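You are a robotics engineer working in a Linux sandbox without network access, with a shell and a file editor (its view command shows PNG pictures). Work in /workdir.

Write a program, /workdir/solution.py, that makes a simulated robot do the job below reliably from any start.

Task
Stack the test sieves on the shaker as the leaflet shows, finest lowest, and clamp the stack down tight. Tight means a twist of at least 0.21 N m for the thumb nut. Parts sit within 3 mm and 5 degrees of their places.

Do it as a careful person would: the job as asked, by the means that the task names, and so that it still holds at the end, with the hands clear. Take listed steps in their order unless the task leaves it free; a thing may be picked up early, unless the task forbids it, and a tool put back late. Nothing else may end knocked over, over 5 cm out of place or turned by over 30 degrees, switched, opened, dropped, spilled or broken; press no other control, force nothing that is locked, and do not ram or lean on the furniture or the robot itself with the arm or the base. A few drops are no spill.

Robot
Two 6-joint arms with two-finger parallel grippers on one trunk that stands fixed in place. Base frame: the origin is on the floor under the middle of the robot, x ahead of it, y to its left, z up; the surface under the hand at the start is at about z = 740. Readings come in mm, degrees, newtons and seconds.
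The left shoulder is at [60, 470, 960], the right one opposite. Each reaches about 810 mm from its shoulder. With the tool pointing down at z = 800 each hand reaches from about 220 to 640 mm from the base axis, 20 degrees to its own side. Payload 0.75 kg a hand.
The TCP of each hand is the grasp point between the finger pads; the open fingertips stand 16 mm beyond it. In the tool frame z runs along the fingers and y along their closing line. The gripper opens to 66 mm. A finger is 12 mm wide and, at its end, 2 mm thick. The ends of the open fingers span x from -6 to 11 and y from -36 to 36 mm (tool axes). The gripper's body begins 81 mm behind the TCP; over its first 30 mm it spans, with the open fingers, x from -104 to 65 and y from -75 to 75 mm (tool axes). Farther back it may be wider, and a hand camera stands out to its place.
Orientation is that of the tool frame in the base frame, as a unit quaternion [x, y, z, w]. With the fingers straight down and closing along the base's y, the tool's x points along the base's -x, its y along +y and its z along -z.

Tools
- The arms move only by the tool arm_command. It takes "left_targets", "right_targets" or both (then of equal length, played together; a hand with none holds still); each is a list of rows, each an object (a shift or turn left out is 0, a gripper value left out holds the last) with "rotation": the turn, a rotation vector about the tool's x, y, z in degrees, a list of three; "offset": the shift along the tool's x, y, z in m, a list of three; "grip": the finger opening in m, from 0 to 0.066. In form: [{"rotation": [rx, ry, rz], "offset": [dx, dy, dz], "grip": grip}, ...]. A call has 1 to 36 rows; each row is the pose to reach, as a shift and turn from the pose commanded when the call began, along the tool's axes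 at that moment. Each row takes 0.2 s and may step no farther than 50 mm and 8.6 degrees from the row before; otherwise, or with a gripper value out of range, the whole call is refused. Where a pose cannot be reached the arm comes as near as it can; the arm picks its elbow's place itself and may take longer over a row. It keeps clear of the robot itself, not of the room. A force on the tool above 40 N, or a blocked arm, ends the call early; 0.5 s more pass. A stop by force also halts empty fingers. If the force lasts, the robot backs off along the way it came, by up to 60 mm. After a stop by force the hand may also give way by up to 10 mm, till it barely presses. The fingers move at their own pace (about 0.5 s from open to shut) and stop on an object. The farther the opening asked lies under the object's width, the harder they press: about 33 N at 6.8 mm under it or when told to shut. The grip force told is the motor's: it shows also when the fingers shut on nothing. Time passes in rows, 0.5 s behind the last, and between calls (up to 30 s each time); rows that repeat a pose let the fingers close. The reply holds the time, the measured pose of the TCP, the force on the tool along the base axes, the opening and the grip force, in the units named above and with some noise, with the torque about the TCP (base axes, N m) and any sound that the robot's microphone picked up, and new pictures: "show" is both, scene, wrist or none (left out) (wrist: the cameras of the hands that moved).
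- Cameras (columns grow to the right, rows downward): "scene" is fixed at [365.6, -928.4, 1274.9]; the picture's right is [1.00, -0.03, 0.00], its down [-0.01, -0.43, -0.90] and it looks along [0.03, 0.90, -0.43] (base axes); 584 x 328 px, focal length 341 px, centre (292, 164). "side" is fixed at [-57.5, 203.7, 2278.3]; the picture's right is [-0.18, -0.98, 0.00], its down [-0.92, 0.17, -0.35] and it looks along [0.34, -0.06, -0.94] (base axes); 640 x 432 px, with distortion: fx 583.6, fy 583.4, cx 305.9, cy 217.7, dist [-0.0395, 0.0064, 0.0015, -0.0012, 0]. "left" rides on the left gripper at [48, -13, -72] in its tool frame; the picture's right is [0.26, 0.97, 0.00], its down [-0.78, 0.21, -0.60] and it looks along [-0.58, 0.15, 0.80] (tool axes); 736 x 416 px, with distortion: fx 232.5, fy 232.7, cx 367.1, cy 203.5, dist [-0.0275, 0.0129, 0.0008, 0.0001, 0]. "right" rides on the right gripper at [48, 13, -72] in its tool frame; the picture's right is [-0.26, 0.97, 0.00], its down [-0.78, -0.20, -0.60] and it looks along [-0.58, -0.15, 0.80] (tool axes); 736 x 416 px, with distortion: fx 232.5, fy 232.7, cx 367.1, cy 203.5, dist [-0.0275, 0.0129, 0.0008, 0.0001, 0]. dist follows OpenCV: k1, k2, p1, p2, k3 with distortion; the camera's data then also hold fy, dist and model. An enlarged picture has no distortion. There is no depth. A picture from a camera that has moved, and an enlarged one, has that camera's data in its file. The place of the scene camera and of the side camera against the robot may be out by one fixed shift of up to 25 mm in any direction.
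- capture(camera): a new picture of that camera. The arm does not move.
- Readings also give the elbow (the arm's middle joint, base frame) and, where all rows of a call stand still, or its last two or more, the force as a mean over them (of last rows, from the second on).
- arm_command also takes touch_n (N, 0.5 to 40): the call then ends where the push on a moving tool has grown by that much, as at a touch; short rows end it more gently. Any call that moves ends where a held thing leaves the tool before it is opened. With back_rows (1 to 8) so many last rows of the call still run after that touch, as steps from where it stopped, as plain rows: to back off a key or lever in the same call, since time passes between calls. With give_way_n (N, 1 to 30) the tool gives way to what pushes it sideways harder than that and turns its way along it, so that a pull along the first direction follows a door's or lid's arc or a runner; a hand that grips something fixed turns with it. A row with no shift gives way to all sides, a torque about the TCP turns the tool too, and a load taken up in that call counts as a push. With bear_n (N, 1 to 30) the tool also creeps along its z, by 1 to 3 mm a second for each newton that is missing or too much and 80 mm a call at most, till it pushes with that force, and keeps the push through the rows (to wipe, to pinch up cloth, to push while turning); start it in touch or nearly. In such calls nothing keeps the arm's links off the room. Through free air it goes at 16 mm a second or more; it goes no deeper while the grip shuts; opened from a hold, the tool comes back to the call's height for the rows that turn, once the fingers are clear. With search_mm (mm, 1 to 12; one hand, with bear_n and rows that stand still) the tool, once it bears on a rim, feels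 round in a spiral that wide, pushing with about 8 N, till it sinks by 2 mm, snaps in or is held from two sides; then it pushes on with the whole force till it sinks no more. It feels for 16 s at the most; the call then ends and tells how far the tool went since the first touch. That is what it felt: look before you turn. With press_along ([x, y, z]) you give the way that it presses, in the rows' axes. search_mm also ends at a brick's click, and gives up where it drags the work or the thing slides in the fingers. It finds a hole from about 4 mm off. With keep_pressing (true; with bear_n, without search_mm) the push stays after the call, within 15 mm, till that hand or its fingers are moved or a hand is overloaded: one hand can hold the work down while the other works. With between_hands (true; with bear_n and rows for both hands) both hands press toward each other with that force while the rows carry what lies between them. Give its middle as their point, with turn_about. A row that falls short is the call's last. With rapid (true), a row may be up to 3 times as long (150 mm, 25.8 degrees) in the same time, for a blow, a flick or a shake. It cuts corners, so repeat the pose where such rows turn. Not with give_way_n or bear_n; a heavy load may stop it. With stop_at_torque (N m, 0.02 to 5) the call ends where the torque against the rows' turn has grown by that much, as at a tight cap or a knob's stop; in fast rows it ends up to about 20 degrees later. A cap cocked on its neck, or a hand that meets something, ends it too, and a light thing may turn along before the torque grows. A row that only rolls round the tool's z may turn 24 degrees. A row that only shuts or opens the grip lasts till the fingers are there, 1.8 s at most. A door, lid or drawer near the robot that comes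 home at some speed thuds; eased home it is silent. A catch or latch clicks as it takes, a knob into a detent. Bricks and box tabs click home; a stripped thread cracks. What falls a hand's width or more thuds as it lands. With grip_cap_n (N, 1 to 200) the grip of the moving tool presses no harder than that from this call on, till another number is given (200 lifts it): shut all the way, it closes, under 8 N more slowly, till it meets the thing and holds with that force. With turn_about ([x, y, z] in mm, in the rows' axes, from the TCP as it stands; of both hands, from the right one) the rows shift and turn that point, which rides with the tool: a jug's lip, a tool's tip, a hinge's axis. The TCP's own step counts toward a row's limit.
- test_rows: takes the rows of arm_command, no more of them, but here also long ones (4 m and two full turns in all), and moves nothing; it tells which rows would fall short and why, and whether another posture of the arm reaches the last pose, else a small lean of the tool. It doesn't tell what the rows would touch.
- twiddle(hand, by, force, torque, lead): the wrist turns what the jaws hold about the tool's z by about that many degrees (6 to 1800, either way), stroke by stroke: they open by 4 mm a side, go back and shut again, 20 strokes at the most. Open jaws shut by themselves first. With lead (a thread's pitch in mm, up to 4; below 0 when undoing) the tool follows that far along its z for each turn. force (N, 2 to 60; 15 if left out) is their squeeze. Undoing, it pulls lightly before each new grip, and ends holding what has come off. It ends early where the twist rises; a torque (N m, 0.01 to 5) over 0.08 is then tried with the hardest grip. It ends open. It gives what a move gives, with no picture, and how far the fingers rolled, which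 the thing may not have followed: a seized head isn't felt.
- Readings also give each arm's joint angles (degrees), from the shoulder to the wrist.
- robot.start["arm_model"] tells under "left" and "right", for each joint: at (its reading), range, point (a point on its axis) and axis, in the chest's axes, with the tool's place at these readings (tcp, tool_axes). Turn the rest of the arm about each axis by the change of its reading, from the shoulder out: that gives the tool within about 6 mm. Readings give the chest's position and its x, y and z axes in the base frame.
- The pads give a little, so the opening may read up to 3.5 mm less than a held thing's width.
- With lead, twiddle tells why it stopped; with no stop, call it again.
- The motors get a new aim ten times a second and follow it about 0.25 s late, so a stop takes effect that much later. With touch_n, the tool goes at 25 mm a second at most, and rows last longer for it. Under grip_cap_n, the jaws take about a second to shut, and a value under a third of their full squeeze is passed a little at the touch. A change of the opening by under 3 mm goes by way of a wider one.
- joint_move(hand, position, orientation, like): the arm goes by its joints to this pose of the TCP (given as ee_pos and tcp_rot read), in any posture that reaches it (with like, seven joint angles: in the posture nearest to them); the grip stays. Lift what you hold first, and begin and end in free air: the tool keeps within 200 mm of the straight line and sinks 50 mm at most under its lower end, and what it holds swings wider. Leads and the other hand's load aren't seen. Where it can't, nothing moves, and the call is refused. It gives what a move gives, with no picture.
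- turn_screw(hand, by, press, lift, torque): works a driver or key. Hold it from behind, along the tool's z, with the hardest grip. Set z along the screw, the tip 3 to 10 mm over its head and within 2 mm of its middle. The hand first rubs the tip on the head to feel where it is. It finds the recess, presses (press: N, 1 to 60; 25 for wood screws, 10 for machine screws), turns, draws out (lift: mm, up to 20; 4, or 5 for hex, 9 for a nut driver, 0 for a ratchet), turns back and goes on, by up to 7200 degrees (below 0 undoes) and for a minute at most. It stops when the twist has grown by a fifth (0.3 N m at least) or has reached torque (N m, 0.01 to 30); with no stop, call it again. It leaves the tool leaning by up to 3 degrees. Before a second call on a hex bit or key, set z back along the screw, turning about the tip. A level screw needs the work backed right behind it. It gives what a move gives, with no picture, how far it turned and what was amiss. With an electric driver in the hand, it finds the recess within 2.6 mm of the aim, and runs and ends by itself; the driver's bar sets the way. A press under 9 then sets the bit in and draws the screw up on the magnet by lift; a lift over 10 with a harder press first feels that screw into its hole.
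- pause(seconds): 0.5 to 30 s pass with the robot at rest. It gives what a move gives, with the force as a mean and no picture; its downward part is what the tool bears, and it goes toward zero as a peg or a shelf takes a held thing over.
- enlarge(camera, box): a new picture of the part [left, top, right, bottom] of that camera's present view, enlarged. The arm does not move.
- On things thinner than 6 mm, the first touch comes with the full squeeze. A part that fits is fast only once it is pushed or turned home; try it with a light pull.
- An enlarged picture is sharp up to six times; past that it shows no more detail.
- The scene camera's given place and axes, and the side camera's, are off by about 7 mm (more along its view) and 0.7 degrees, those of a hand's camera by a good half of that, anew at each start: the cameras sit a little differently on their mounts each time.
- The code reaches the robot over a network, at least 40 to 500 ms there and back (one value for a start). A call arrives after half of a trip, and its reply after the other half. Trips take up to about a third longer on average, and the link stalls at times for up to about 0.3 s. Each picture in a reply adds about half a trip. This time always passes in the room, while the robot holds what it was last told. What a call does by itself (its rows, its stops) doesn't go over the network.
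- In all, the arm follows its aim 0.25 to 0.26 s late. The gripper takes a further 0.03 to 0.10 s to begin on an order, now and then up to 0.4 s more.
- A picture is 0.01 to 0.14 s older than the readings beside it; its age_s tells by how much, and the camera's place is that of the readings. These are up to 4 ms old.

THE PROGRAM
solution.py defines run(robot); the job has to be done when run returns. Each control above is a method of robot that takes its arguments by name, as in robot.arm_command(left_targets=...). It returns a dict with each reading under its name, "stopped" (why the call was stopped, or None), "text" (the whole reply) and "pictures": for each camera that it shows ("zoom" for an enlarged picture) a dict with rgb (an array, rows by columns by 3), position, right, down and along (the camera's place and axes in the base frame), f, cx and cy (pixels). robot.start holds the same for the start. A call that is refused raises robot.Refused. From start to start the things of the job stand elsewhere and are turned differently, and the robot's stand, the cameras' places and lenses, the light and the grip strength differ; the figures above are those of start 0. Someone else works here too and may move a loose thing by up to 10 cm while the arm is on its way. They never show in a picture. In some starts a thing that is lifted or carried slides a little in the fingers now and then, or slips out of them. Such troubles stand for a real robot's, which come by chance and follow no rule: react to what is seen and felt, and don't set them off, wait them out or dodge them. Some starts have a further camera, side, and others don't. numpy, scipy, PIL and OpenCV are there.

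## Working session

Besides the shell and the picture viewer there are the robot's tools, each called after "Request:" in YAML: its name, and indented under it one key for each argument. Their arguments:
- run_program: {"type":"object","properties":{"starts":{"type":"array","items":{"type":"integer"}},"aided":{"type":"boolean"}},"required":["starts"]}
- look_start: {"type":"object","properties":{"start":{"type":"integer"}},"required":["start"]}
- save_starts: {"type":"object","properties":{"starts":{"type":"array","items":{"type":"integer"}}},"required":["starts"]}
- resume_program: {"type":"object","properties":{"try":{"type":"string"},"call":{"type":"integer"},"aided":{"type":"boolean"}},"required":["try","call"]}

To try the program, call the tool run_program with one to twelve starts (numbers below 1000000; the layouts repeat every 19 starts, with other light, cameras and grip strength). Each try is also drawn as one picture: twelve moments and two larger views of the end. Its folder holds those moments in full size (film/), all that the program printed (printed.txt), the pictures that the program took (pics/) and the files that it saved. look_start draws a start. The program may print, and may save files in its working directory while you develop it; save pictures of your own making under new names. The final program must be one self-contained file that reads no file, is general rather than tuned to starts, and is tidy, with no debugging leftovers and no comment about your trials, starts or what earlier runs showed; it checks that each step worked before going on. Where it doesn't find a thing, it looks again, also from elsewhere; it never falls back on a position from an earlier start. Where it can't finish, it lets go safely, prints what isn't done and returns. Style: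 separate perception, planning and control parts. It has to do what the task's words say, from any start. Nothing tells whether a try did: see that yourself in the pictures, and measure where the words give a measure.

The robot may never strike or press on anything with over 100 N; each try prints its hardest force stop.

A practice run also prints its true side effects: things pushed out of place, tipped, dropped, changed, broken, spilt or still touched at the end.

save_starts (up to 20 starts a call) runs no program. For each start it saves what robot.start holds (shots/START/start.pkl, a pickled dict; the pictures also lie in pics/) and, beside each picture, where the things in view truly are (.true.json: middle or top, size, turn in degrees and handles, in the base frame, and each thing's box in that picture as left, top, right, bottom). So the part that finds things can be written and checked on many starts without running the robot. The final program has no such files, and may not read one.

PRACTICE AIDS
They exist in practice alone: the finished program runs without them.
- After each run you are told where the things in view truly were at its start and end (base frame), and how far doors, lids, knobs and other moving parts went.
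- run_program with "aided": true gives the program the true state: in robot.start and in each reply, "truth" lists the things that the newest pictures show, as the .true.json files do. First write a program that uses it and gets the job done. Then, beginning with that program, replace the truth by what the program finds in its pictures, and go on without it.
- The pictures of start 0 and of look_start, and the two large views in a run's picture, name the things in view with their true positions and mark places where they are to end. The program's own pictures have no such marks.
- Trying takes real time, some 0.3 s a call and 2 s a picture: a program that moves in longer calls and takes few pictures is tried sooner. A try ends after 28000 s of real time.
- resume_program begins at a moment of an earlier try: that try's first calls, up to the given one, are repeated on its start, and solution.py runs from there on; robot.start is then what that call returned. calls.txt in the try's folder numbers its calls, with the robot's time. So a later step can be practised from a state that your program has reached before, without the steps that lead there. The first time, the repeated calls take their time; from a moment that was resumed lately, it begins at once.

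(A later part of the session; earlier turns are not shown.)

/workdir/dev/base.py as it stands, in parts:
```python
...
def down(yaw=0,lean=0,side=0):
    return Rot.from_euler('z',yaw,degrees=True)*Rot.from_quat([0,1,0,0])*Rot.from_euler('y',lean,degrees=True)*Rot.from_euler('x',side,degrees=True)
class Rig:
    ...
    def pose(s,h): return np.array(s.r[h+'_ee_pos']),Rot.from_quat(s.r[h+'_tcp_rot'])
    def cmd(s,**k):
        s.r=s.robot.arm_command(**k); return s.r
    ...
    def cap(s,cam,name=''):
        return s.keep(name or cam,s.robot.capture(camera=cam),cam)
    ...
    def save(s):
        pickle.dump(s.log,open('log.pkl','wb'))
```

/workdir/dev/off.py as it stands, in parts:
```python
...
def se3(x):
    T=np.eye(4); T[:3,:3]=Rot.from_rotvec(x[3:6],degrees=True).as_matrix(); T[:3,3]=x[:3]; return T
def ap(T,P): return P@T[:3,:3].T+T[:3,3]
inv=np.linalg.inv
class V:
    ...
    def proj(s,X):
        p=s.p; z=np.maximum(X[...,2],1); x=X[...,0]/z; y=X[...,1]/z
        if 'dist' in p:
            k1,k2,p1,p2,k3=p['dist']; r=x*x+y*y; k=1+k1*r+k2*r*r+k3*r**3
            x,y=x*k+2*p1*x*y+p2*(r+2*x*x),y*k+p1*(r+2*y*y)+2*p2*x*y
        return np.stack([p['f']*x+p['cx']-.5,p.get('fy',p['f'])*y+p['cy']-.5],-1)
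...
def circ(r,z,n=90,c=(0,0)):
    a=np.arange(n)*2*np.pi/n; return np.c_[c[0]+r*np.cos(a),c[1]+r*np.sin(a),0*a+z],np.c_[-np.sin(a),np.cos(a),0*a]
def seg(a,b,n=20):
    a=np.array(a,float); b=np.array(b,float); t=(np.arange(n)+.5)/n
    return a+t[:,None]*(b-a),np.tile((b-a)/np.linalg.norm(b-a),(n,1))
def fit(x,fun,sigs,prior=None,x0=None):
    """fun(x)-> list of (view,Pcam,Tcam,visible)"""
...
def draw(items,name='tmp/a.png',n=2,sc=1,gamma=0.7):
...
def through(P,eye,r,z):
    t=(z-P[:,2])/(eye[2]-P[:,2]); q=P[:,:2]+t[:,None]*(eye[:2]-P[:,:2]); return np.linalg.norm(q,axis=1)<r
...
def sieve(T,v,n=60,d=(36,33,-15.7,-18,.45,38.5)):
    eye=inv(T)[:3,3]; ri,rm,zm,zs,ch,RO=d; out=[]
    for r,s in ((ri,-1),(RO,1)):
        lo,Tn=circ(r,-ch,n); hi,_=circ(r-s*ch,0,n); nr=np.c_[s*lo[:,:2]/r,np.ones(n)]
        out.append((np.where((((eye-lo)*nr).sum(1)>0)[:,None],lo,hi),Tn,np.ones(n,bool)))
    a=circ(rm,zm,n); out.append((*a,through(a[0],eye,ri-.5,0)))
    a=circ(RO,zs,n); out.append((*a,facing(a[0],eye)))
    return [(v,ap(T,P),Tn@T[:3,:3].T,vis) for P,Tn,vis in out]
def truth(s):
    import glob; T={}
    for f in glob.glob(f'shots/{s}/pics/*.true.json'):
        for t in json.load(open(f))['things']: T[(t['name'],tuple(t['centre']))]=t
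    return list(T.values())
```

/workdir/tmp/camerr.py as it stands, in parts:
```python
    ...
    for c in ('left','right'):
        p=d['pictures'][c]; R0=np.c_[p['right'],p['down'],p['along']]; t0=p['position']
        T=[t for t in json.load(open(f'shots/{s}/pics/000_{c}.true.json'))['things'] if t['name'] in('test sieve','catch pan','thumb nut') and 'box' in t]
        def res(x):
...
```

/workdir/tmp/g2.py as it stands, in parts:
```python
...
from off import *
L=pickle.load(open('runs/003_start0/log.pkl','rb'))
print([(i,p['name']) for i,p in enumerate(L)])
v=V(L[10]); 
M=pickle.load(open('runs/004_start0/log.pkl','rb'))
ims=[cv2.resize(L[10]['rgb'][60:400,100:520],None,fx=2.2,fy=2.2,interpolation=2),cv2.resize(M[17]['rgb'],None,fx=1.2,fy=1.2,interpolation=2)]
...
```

View /workdir/tmp/a.png

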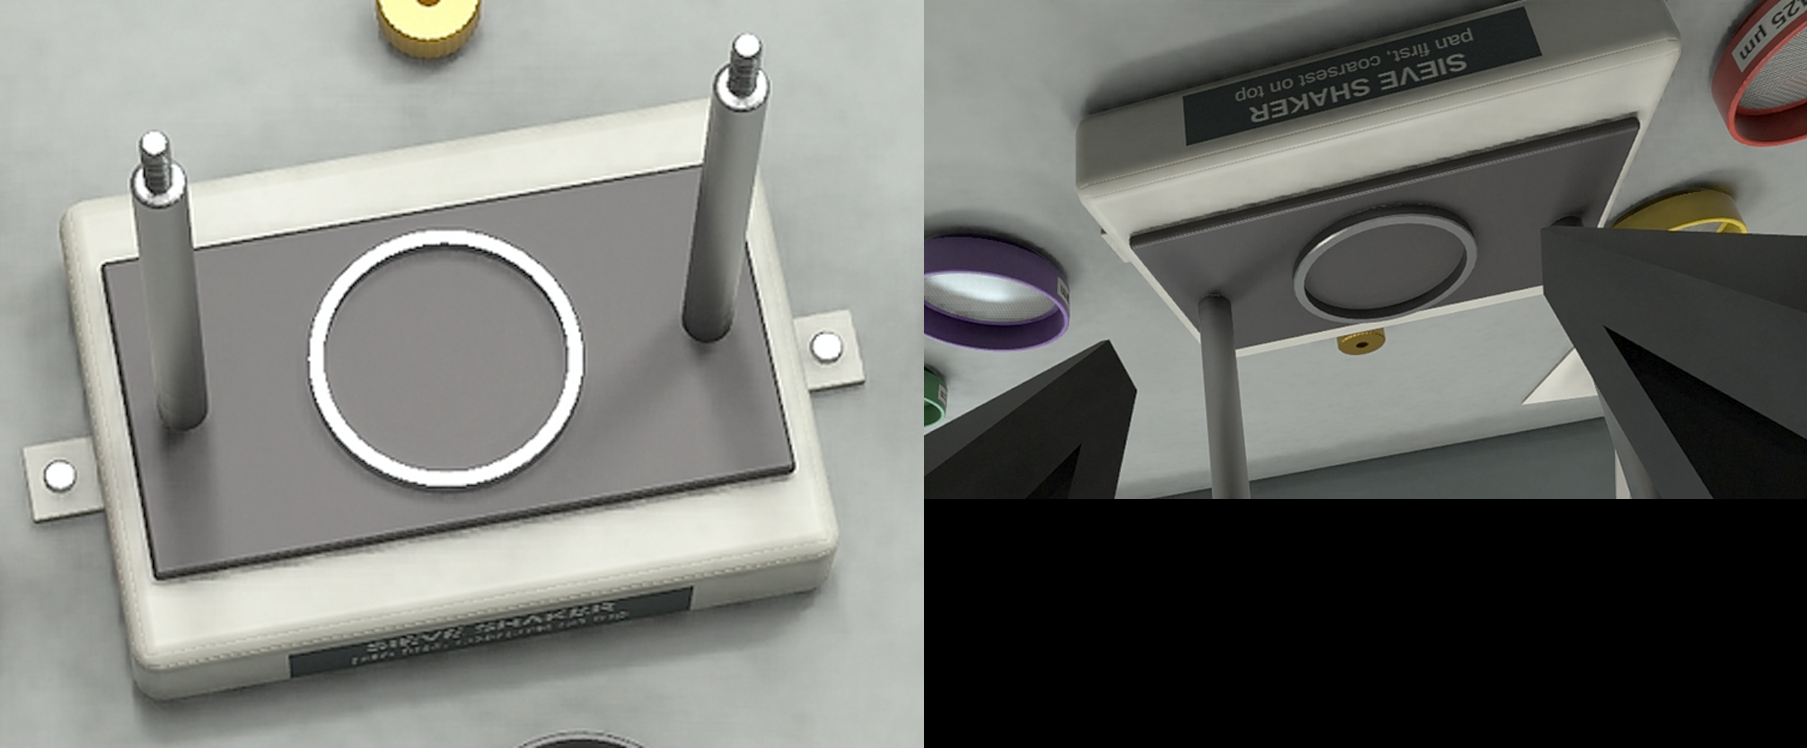

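```bash
cd /workdir; cat > tmp/g3.py <<'E'
import sys; sys.path.insert(0,'dev')
from off import *
L=pickle.load(open('runs/003_start0/log.pkl','rb')); M=pickle.load(open('runs/004_start0/log.pkl','rb')); S=pickle.load(open('shots/0/start.pkl','rb'))['pictures']
def js(f):
    p={k:np.array(v) if isinstance(v,list) else v for k,v in json.load(open(f+'.json')).items()}; p['rgb']=cv2.imread(f+'.png')[:,:,::-1].copy(); return p
G=[[V(L[10]),V(L[1])],[V(js('runs/002_start0/pics/006_zoom')),V(L[11]),V(js('runs/002_start0/pics/007_zoom'))],[V(M[17]),V(M[16]),V(M[15])]]
TR=[t['centre'] for t in truth(0) if t['name']=='test sieve']
names='x y yaw zd hx hy ri ro zr py pr zs sr zt'.split()
d0=np.array([487,80,0,783,47.5,98,36.5,41,789,80,7.5,950,4,980.])
def Tc(x,g,v): 
    c=np.eye(4); c[:3,3]=[480,80,780]; return inv(v.T)@c@se3(x[14+6*g:20+6*g])@inv(c)
def Ts(x): return se3([x[0],x[1],0,0,0,x[2]])
a=lambda u,v:((u+.5)/2.2-.5+100,(v+.5)/2.2-.5+60); b=lambda u,v:((u-924+.5)/1.2-.5,(v+.5)/1.2-.5)
def pts(x):
    _,_,_,zd,hx,hy,ri,ro,zr,py,pr,zs,sr,zt=x[:14]
    return [(0,0,(hx,hy,zd),a(103,266)),(0,0,(-hx,hy,zd),a(156,575)),(0,0,(-hx,-hy,zd),a(794,466)),(0,0,(0,0,zr),a(446,357)),(0,0,(0,py,zt),a(154,144)),(0,0,(0,-py,zt),a(747,47)),(0,0,(0,py,zs),a(159,184)),(0,0,(0,-py,zs),a(742,86)),
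      (2,0,(-hx,-hy,zd),b(1133,249)),(2,0,(-hx,hy,zd),b(1640,127)),(2,0,(hx,-hy,zd),b(1222,351)),(1,1,(0,py,zt),(1580-1280,940-870)),(1,1,(0,-py,zt),(1613-1280,1021-870)),(1,1,(0,-py,zs),(1611-1280,1075-870)),
      (1,0,(-hx,-hy,zd),(281/1.2,(1308-1044)/1.2)),(1,0,(hx,-hy,zd),(380/1.2,(1305-1044)/1.2)),(1,0,(0,py,zt),(321/1.2,(1073-1044)/1.2)),(1,0,(0,-py,zt),(338/1.2,(1114-1044)/1.2))]
tp=[(0,0,(621,72,758),(1575-1280,492-435)),(0,0,(492,-106,764),(1872-1280,623-435)),(0,0,(585,254,764),(1315-1280,582-435)),(1,2,(380,-232,764),((1043-768)/1.2,(1127-1044)/1.2)),(1,2,(561,-237,764),((1314-768)/1.2,(1126-1044)/1.2)),(1,0,(334,263,764),(183/1.2,(1228-1044)/1.2)),(1,0,(585,254,764),(385/1.2,(1228-1044)/1.2)),(1,0,(492,-106,764),(345/1.2,(1380-1044)/1.2)),(2,0,(621,72,758),b(1361,344)),(2,0,(492,-106,764),b(990,300))]
def res(x):
    o=[G[g][i].proj(ap(Tc(x,g,G[g][i])@Ts(x),np.array(P)))-u for g,i,P,u in pts(x)]+[G[g][i].proj(ap(Tc(x,g,G[g][i]),np.array(P,float)))-u for g,i,P,u in tp]
    return np.r_[np.concatenate(o),(x[:14]-d0)/30,x[14:]/np.tile([15,15,15,1,1,1],3)/np.repeat([1,1,2],6)]
x=least_squares(res,np.r_[d0,np.zeros(18)],loss='soft_l1').x; print(dict(zip(names,x.round(1).tolist())),x[14:],abs(res(x)).max())
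def shaker(T,v,d):
    _,_,_,zd,hx,hy,ri,ro,zr,py,pr,zs,sr,zt=d; eye=inv(T)[:3,3]; o=[]; al=lambda a:(*a,np.ones(len(a[0]),bool))
    o+=[al(circ(ri,zr)),al(circ(ro,zr))]; c=circ(ri,zd); o.append((*c,through(c[0],eye,ri-1,zr)))
    K=[(hx,hy),(hx,-hy),(-hx,-hy),(-hx,hy)]
    for i in range(4): o.append(al(seg((*K[i],zd),(*K[i-1],zd),30)))
    for s in(-1,1):
        c=np.array([0,s*py]); e=eye[:2]-c; n=np.array([-e[1],e[0]])/np.linalg.norm(e)
        for k in(-1,1):
            o.append(al(seg((*(c+k*n*pr),zd),(*(c+k*n*pr),zs),30))); o.append(al(seg((*(c+k*n*sr),zs+10),(*(c+k*n*sr),zt-2),8)))
        o.append(al(circ(pr-.3,zs,20,c))); o.append(al(circ(sr-.5,zt,16,c)))
    return [(v,ap(T,P),Tn@T[:3,:3].T,vis) for P,Tn,vis in o]
def fun(x):
    o=[]
    for g,vs in enumerate(G):
        for v in vs:
            T=Tc(x,g,v); o+=shaker(T@Ts(x),v,x[:14])
            for c in TR: o+=sieve(T@se3([c[0],c[1],764,0,0,0]),v,40)
    return o
x,*q=fit(x,fun,[4,3,3,2,2,1.5,1.5,1,1,1,1],prior=[10]*32); print(dict(zip(names,x.round(2).tolist())),x[14:],q)
keep=[G[0][0],G[1][0],G[1][1],G[2][0],G[2][1],G[2][2]]
draw([f for f in fun(x) if f[0] in keep],n=2)
E
python3 tmp/g3.py
```

```text
{'x': 489.3, 'y': 90.4, 'yaw': 0.3, 'zd': 788.4, 'hx': 49.3, 'hy': 94.5, 'ri': 36.5, 'ro': 41.0, 'zr': 795.1, 'py': 78.5, 'pr': 7.5, 'zs': 958.4, 'sr': 4.0, 'zt': 985.3} [ 6.89 -2.93  8.26  0.06  0.06 -0.57  5.25 11.56 18.    0.47 -0.28 -0.42 -1.02 -2.91 -1.09  1.   -2.09 -2.55] 5.532868950391332
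{'x': 489.85, 'y': 90.28, 'yaw': 0.09, 'zd': 785.25, 'hx': 49.52, 'hy': 94.57, 'ri': 35.91, 'ro': 39.94, 'zr': 791.77, 'py': 78.15, 'pr': 7.42, 'zs': 957.2, 'sr': 3.84, 'zt': 982.84} [ 4.23 -2.3  18.16  0.02 -0.01 -0.4   5.1  11.99 20.28  0.63 -0.38 -0.33 -3.72 -3.61  3.6   0.34 -1.34 -2.27] [np.float64(0.836298178737823), np.float64(0.3121939372007492), array([0.1 , 0.08, 0.04, 0.1 , 0.07, 0.08, 0.03, 0.04, 0.1 , 0.05, 0.04, 0.18, 0.08, 0.19, 0.17, 0.08, 0.46, 0.03, 0.05, 0.02, 0.13, 0.57, 0.29, 0.03, 0.04, 0.03, 0.1 , 0.08, 0.08, 0.02, 0.04, 0.03])]
```

View /workdir/tmp/a.png

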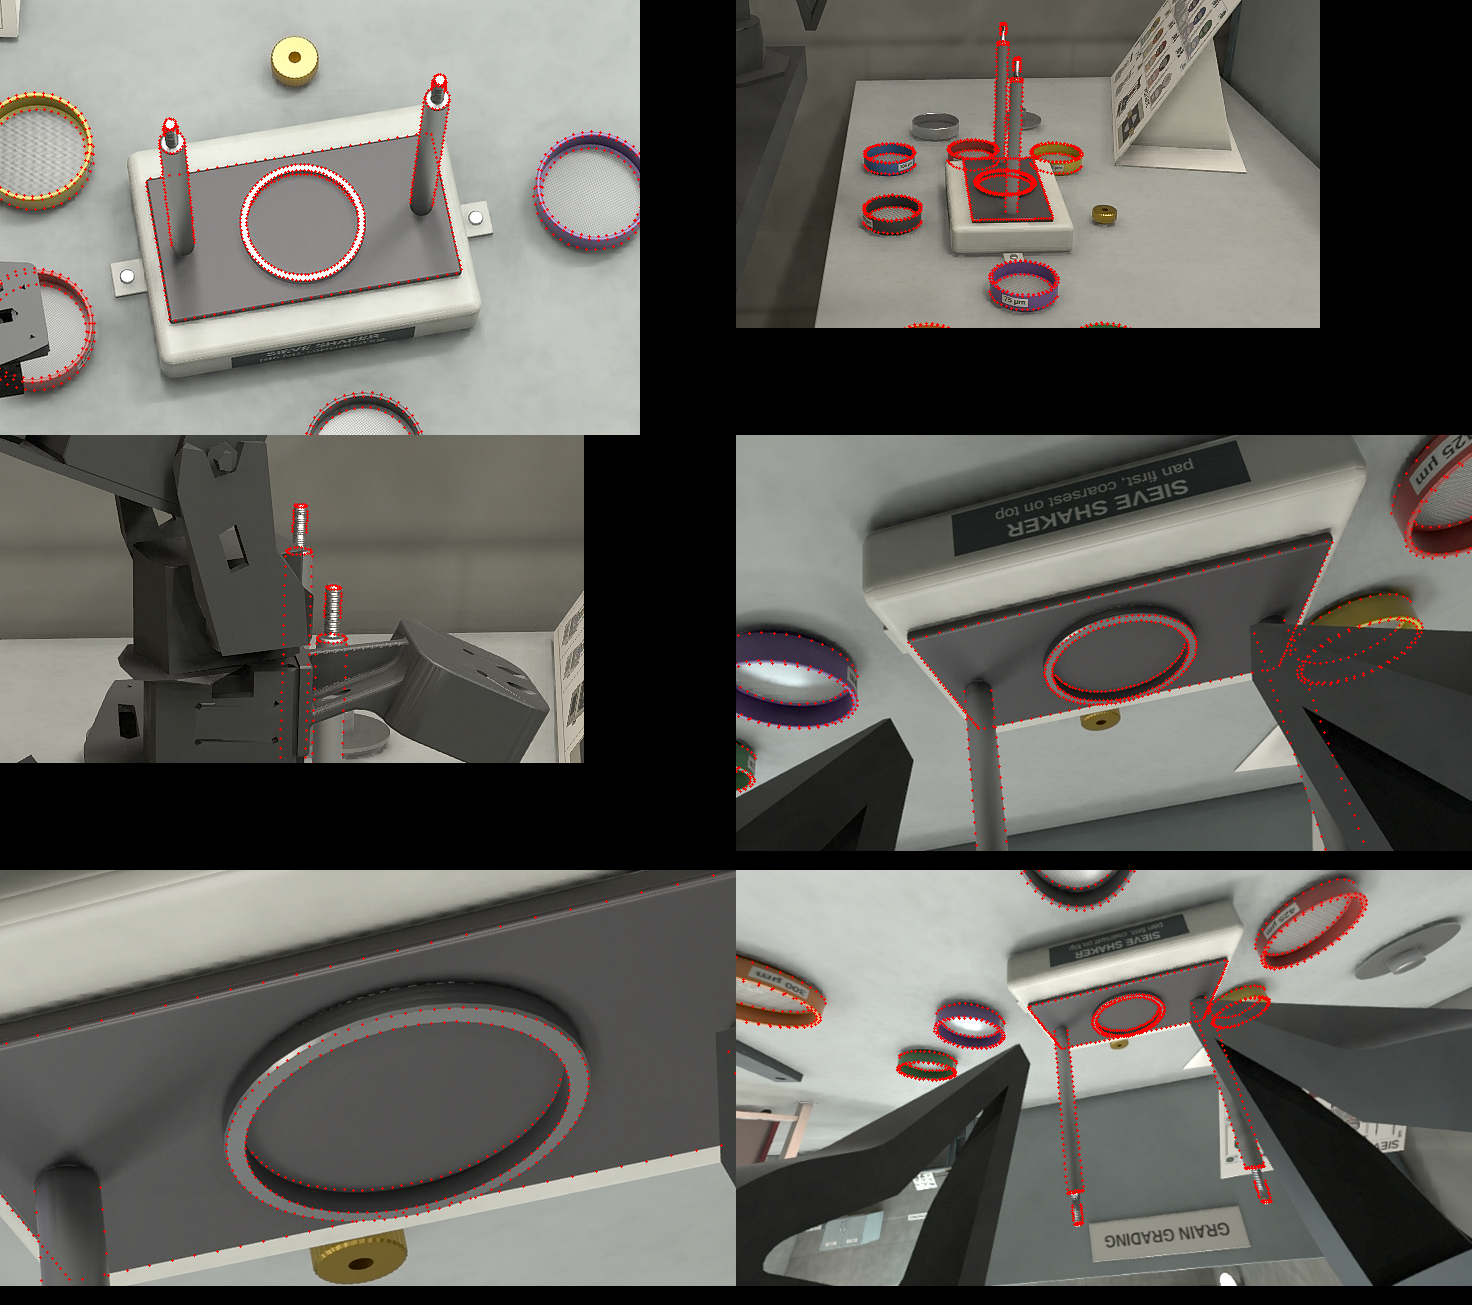

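```bash
cd /workdir; cat >> dev/off.py <<'E'
def shaker(T,v,d=(0,0,0,786,49.5,94.5,36,40,792,78,7.5,957,4,983)):
    _,_,_,zd,hx,hy,ri,ro,zr,py,pr,zs,sr,zt=d; eye=inv(T)[:3,3]; o=[]; al=lambda a:(*a,np.ones(len(a[0]),bool))
    o+=[al(circ(ri,zr,30)),al(circ(ro,zr,30))]
    K=[(hx,hy),(hx,-hy),(-hx,-hy),(-hx,hy)]
    for i in range(4): o.append(al(seg((*K[i],zd),(*K[i-1],zd),15)))
    for s in(-1,1):
        c=np.array([0,s*py]); e=eye[:2]-c; n=np.array([-e[1],e[0]])/np.linalg.norm(e)
        for k in(-1,1): o.append(al(seg((*(c+k*n*pr),zd),(*(c+k*n*pr),zs),15)))
    return [(v,ap(T,P),Tn@T[:3,:3].T,vis) for P,Tn,vis in o]
def field(v,sig):
    g=cv2.GaussianBlur(v.L,(0,0),sig); gx=cv2.Sobel(g,5,1,0)/8; gy=cv2.Sobel(g,5,0,1)/8
    a=(gx*gx-gy*gy).sum(2); b=(2*gx*gy).sum(2); m=np.hypot(a,b)**.5
    return (a+1j*b)/(m*m+1e-6)*m/(m+6)
E
cat > tmp/g4.py <<'E'
import sys; sys.path.insert(0,'dev')
from off import *
out={}
for s in range(19):
    S=pickle.load(open(f'shots/{s}/start.pkl','rb'))['pictures']; TR=[t['centre'] for t in truth(s) if t['name']=='test sieve']; vs=[]
    for c in('side','scene'):
        v=V(S[c]); T=[t for t in json.load(open(f'shots/{s}/pics/000_{c}.true.json'))['things'] if t['name'] in('test sieve','catch pan','thumb nut') and 'box' in t]
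        f=lambda x:np.r_[np.concatenate([v.proj(ap(inv(v.T@se3(x)),np.array(t['centre'])))+.5-np.reshape(t['box'],(2,2)).mean(0) for t in T]),x/[15,15,15,1,1,1]*.5]
        v.T=v.T@se3(least_squares(f,np.zeros(6),loss='cauchy',f_scale=.7).x); v.E=field(v,1.2); vs.append(v)
    best=[]
    g=np.stack(np.meshgrid(np.arange(420,620,4.),np.arange(-20,320,4.),[0]),-1).reshape(-1,3)
    for yaw in range(-30,31,3):
        sc=0
        for v in vs:
            Ti=inv(v.T); m=shaker(Ti@se3([500,100,0,0,0,yaw]),v); P=np.vstack([a[1] for a in m]); Tn=np.vstack([a[2] for a in m])
            d=v.proj(P+Tn)-v.proj(P); n=(d[:,1]-1j*d[:,0]); n=(n/abs(n))**2
            u=np.round(v.proj(P[None]+((g-[500,100,0])@Ti[:3,:3].T)[:,None])).astype(int)
            sc=sc+(v.E[u[...,1].clip(0,v.H-1),u[...,0].clip(0,v.W-1)]*n.conj()).real.mean(1)
        best.append((sc.max(),*g[sc.argmax()][:2],yaw))
    b=max(best); x,*q=fit([*b[1:3],0,b[3]],lambda x:sum([shaker(inv(v.T)@se3([x[0],x[1],x[2],0,0,x[3]]),v) for v in vs],[]),[2,1.5,1,1])
    out[s]=x; R=se3([x[0],x[1],0,0,0,x[3]]); 
    print(s,round(b[0],2),x,round(q[0],2),'dist L/R of centre, left post, right post',[[int(np.hypot(*(ap(R,np.array([0,y,0]))[:2]-[60,k]))) for k in(470,-470)] for y in(0,78,-78)])
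pickle.dump(out,open('tmp/shakers.pkl','wb'))
E
python3 tmp/g4.py
```

```text
0 0.78 [489.92  89.93  -2.48  -0.01] 0.9 dist L/R of centre, left post, right post [[573, 705], [525, 769], [628, 645]]
1 0.7 [489.48  39.15  -3.88   0.09] 0.74 dist L/R of centre, left post, right post [[608, 666], [555, 727], [665, 608]]
2 0.71 [498.29 176.38   2.58   0.44] 0.67 dist L/R of centre, left post, right post [[527, 780], [487, 846], [575, 718]]
3 1.05 [490.1   39.53  -4.96   0.09] 0.94 dist L/R of centre, left post, right post [[608, 666], [555, 728], [666, 609]]
4 1.08 [490.19  39.18  -4.16   0.21] 0.98 dist L/R of centre, left post, right post [[608, 666], [556, 727], [666, 609]]
5 0.64 [489.52 138.12  -3.2    0.41] 0.8 dist L/R of centre, left post, right post [[542, 744], [498, 809], [594, 682]]
6 0.65 [490.19  39.34  -4.18   0.26] 0.73 dist L/R of centre, left post, right post [[608, 666], [555, 727], [666, 609]]
7 1.08 [488.57  87.2   -2.13   0.02] 0.92 dist L/R of centre, left post, right post [[574, 702], [525, 766], [629, 642]]
8 1.02 [490.17  40.97  -5.07   0.29] 0.91 dist L/R of centre, left post, right post [[607, 667], [554, 729], [665, 610]]
9 0.86 [489.61  89.25  -4.05  -0.24] 0.88 dist L/R of centre, left post, right post [[574, 705], [525, 768], [628, 644]]
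10 0.84 [589.58 140.44  -1.97   0.33] 0.91 dist L/R of centre, left post, right post [[623, 808], [585, 868], [668, 751]]
11 0.91 [489.91  39.5   -3.87   0.  ] 0.95 dist L/R of centre, left post, right post [[608, 666], [555, 727], [665, 609]]
12 0.59 [489.33  38.53  -1.9   -0.11] 0.67 dist L/R of centre, left post, right post [[608, 665], [556, 726], [666, 607]]
13 0.93 [539.41  38.97  -3.17   0.13] 0.93 dist L/R of centre, left post, right post [[644, 699], [595, 757], [699, 644]]
14 0.6 [539.08 187.86  -3.44  -0.12] 0.73 dist L/R of centre, left post, right post [[555, 813], [520, 878], [599, 752]]
15 0.99 [539.55  90.51  -3.57   0.13] 0.93 dist L/R of centre, left post, right post [[611, 737], [566, 798], [662, 680]]
16 0.95 [488.88  37.51  -2.35  -0.09] 0.93 dist L/R of centre, left post, right post [[609, 664], [556, 725], [666, 606]]
17 0.85 [540.1   88.46  -2.95  -0.46] 0.86 dist L/R of centre, left post, right post [[613, 736], [568, 797], [664, 678]]
18 0.94 [540.06  41.36  -3.24   0.12] 0.93 dist L/R of centre, left post, right post [[643, 701], [594, 760], [698, 646]]
```

```bash
cd /workdir; cat > dev/kin0.py <<'E'
J=[0,1,3,4,5,6]
class Kin:
    def __init__(s,m,chest=(0,0,960)):
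        s.at=np.array(m['at'])[J]; s.pt=np.array(m['point'])[J]+chest; s.ax=np.array(m['axis'])[J]; s.ax/=np.linalg.norm(s.ax,axis=1)[:,None]; s.rng=np.array(m['range'])[J]
        s.T0=np.eye(4); s.T0[:3,:3]=Rot.from_matrix(np.array(m['tool_axes']).T).as_matrix(); s.T0[:3,3]=np.array(m['tcp'])+chest
    def chain(s,q):
        T=np.eye(4); A=[];P=[]
        for j in range(6):
            A.append(T[:3,:3]@s.ax[j]); P.append(T[:3,:3]@s.pt[j]+T[:3,3])
            E=np.eye(4); E[:3,:3]=cv2.Rodrigues(s.ax[j]*np.radians(q[j]-s.at[j]))[0]; E[:3,3]=s.pt[j]-E[:3,:3]@s.pt[j]; T=T@E
        return T@s.T0,np.array(A),np.array(P)
    def fk(s,q): return s.chain(q)[0]
    def ik(s,T,q):
        q=np.array(q,float)
        for i in range(40):
            F,A,P=s.chain(q); e=np.r_[T[:3,3]-F[:3,3],200*cv2.Rodrigues(T[:3,:3]@F[:3,:3].T)[0][:,0]]
            if abs(e).max()<1e-3: return q
            Jm=np.vstack([np.cross(A,F[:3,3]-P).T,200*A.T]); d=np.degrees(np.linalg.solve(Jm.T@Jm+np.eye(6),Jm.T@e)); q+=d*min(1,15/abs(d).max())
        return None
E
cat > dev/e3.py <<'E'
def run(robot):
    g=Rig(robot); K={h:Kin(robot.start['arm_model'][h]) for h in('left','right')}; out=[]
    def Tof(p,R):
        T=np.eye(4); T[:3,:3]=R.as_matrix(); T[:3,3]=p; return T
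    C={h:Tof(*g.pose(h)) for h in K}; Q={h:K[h].at for h in K}
    def go(h,T,name='',hold=0):
        D=np.linalg.inv(C[h])@T; w=Rot.from_matrix(D[:3,:3]).as_rotvec(degrees=True); d=D[:3,3]
        n=int(max(1,np.ceil(np.linalg.norm(d)/30),np.ceil(np.linalg.norm(w)/7))); q=Q[h]
        for i in range(1,n+1):
            q=K[h].ik(C[h]@Tof(d*i/n,Rot.from_rotvec(w*i/n,degrees=True)),q)
            if q is None or (q<K[h].rng[:,0]+3).any() or (q>K[h].rng[:,1]-3).any() or q[2]<22: print('skip',h,T[:3,3],q); return False
        rows=[dict(offset=list(d*i/n/1000),rotation=list(w*i/n)) for i in range(1,n+1)]
        g.cmd(**{h+'_targets':rows+[rows[-1]]*hold}); C[h]=T; Q[h]=q
        if 'short' in g.r['text'] or g.r['stopped']: print(g.r['text'][:200],g.r['stopped'])
        out.append((h,name,T,q,{k:v for k,v in g.r.items() if k!='pictures'})); return True
    def lean(yaw,az,a): return Rot.from_rotvec(a*np.array([-np.sin(np.radians(az)),np.cos(np.radians(az)),0]),degrees=True)*down(yaw)
    go('right',Tof([300,-300,1060],down()))
    for h,sg in(('left',1),('right',-1)):
        for x,y,z,yaw,az,a in [(300,160,1060,0,0,0),(300,160,1060,60,0,0),(300,160,1060,-60,0,0),(400,330,1050,-60,0,0),(400,330,1050,-120,0,0),(400,330,900,-90,0,0),(400,330,900,0,0,0),(400,330,900,70,0,0),(450,330,900,0,180,25),(450,330,900,-90,90,25),(450,330,900,0,270,20),(400,330,900,0,0,15),(560,380,920,-90,0,0),(560,380,1050,-90,0,0),(400,250,1050,-45,135,20),(450,100,1050,-45,135,30),(450,100,1050,-10,170,40),(450,100,1050,-80,100,40),(450,100,1050,-45,135,45),(330,100,1050,0,0,0),(330,100,900,0,180,10),(330,100,900,-90,0,0),(330,100,900,60,0,0),(300,160,1060,0,0,0)]:
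            if go(h,Tof([x,y*sg,z],lean(yaw*sg,az*sg,a)),'view'): g.cap(h)
        if h=='left':
            go(h,Tof([370,100,900],down(-90)))
            for ax in range(3):
                for k in list(range(1,9))+list(range(7,-9,-1))+list(range(-7,1)):
                    p=np.array([370.,100,900]); p[ax]+=k; go(h,Tof(p,down(-90)),'step')
            for i in range(3):
                g.r=robot.pause(seconds=3); out.append((h,'pause',C[h],Q[h],g.r))
            go(h,Tof([330,300,1060],down()))
    g.save(); pickle.dump(out,open('moves.pkl','wb'))
E
cat dev/base.py dev/kin0.py dev/e3.py > solution.py
```

```text
(no output)
```

Request:
run_program:
  starts: [0,16]

```text
start 0: the program ran to its end; ended at 220 s after 198 calls; force stops 0; side effects: none; picture: runs/005_start0/film.png
truly, at the start (base frame, mm): catch pan middle [408.0, 396.0, 752.0], turned 129.0 degrees; test sieve middle [492.0, -106.0, 752.0], turned -23.0 degrees; test sieve middle [334.0, 263.0, 752.0], turned -137.0 degrees; test sieve middle [561.0, -237.0, 752.0], turned 145.0 degrees; test sieve middle [585.0, 254.0, 752.0], turned -15.0 degrees; test sieve middle [380.0, -232.0, 752.0], turned 4.0 degrees; test sieve middle [461.0, 272.0, 752.0], turned -30.0 degrees; test sieve middle [341.0, 77.0, 752.0], turned -62.0 degrees; sieve cover middle [550.0, 438.0, 753.0], turned 21.0 degrees; clamp yoke middle [444.0, -385.0, 747.0], turned 144.0 degrees; thumb nut middle [621.0, 72.0, 749.0], turned -150.0 degrees; thumb nut middle [302.0, -266.0, 749.0], turned -118.0 degrees
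truly, at the end (base frame, mm): catch pan middle [408.0, 396.0, 752.0], turned 129.0 degrees; test sieve middle [492.0, -106.0, 752.0], turned -23.0 degrees; test sieve middle [334.0, 263.0, 752.0], turned -137.0 degrees; test sieve middle [561.0, -237.0, 752.0], turned 145.0 degrees; test sieve middle [585.0, 254.0, 752.0], turned -15.0 degrees; test sieve middle [380.0, -232.0, 752.0], turned 4.0 degrees; test sieve middle [461.0, 272.0, 752.0], turned -30.0 degrees; test sieve middle [341.0, 77.0, 752.0], turned -62.0 degrees; sieve cover middle [550.0, 438.0, 753.0], turned 21.0 degrees; clamp yoke middle [444.0, -385.0, 747.0], turned 144.0 degrees; thumb nut middle [621.0, 72.0, 749.0], turned -150.0 degrees; thumb nut middle [302.0, -266.0, 749.0], turned -118.0 degrees

start 16: the program ran to its end; ended at 249 s after 198 calls; force stops 0; side effects: none; picture: runs/005_start16/film.png
truly, at the start (base frame, mm): catch pan middle [526.0, 218.0, 752.0], turned -141.0 degrees; test sieve middle [425.0, -151.0, 752.0], turned -128.0 degrees; test sieve middle [351.0, 199.0, 752.0], turned 80.0 degrees; test sieve middle [488.0, -268.0, 752.0], turned -101.0 degrees; test sieve middle [543.0, 466.0, 752.0], turned 17.0 degrees; test sieve middle [367.0, -290.0, 752.0], turned -83.0 degrees; test sieve middle [329.0, 399.0, 752.0], turned 20.0 degrees; test sieve middle [654.0, -149.0, 752.0], turned 140.0 degrees; sieve cover middle [436.0, 445.0, 753.0], turned 1.0 degrees; clamp yoke middle [595.0, -366.0, 747.0], turned 97.0 degrees; thumb nut middle [328.0, 71.0, 749.0], turned -153.0 degrees; thumb nut middle [333.0, 11.0, 749.0], turned -30.0 degrees
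truly, at the end (base frame, mm): catch pan middle [526.0, 218.0, 752.0], turned -141.0 degrees; test sieve middle [425.0, -151.0, 752.0], turned -128.0 degrees; test sieve middle [351.0, 199.0, 752.0], turned 80.0 degrees; test sieve middle [488.0, -268.0, 752.0], turned -101.0 degrees; test sieve middle [543.0, 466.0, 752.0], turned 17.0 degrees; test sieve middle [367.0, -290.0, 752.0], turned -83.0 degrees; test sieve middle [329.0, 399.0, 752.0], turned 20.0 degrees; test sieve middle [654.0, -149.0, 752.0], turned 140.0 degrees; sieve cover middle [436.0, 445.0, 753.0], turned 1.0 degrees; clamp yoke middle [595.0, -366.0, 747.0], turned 97.0 degrees; thumb nut middle [328.0, 71.0, 749.0], turned -153.0 degrees; thumb nut middle [333.0, 11.0, 749.0], turned -30.0 degrees
```

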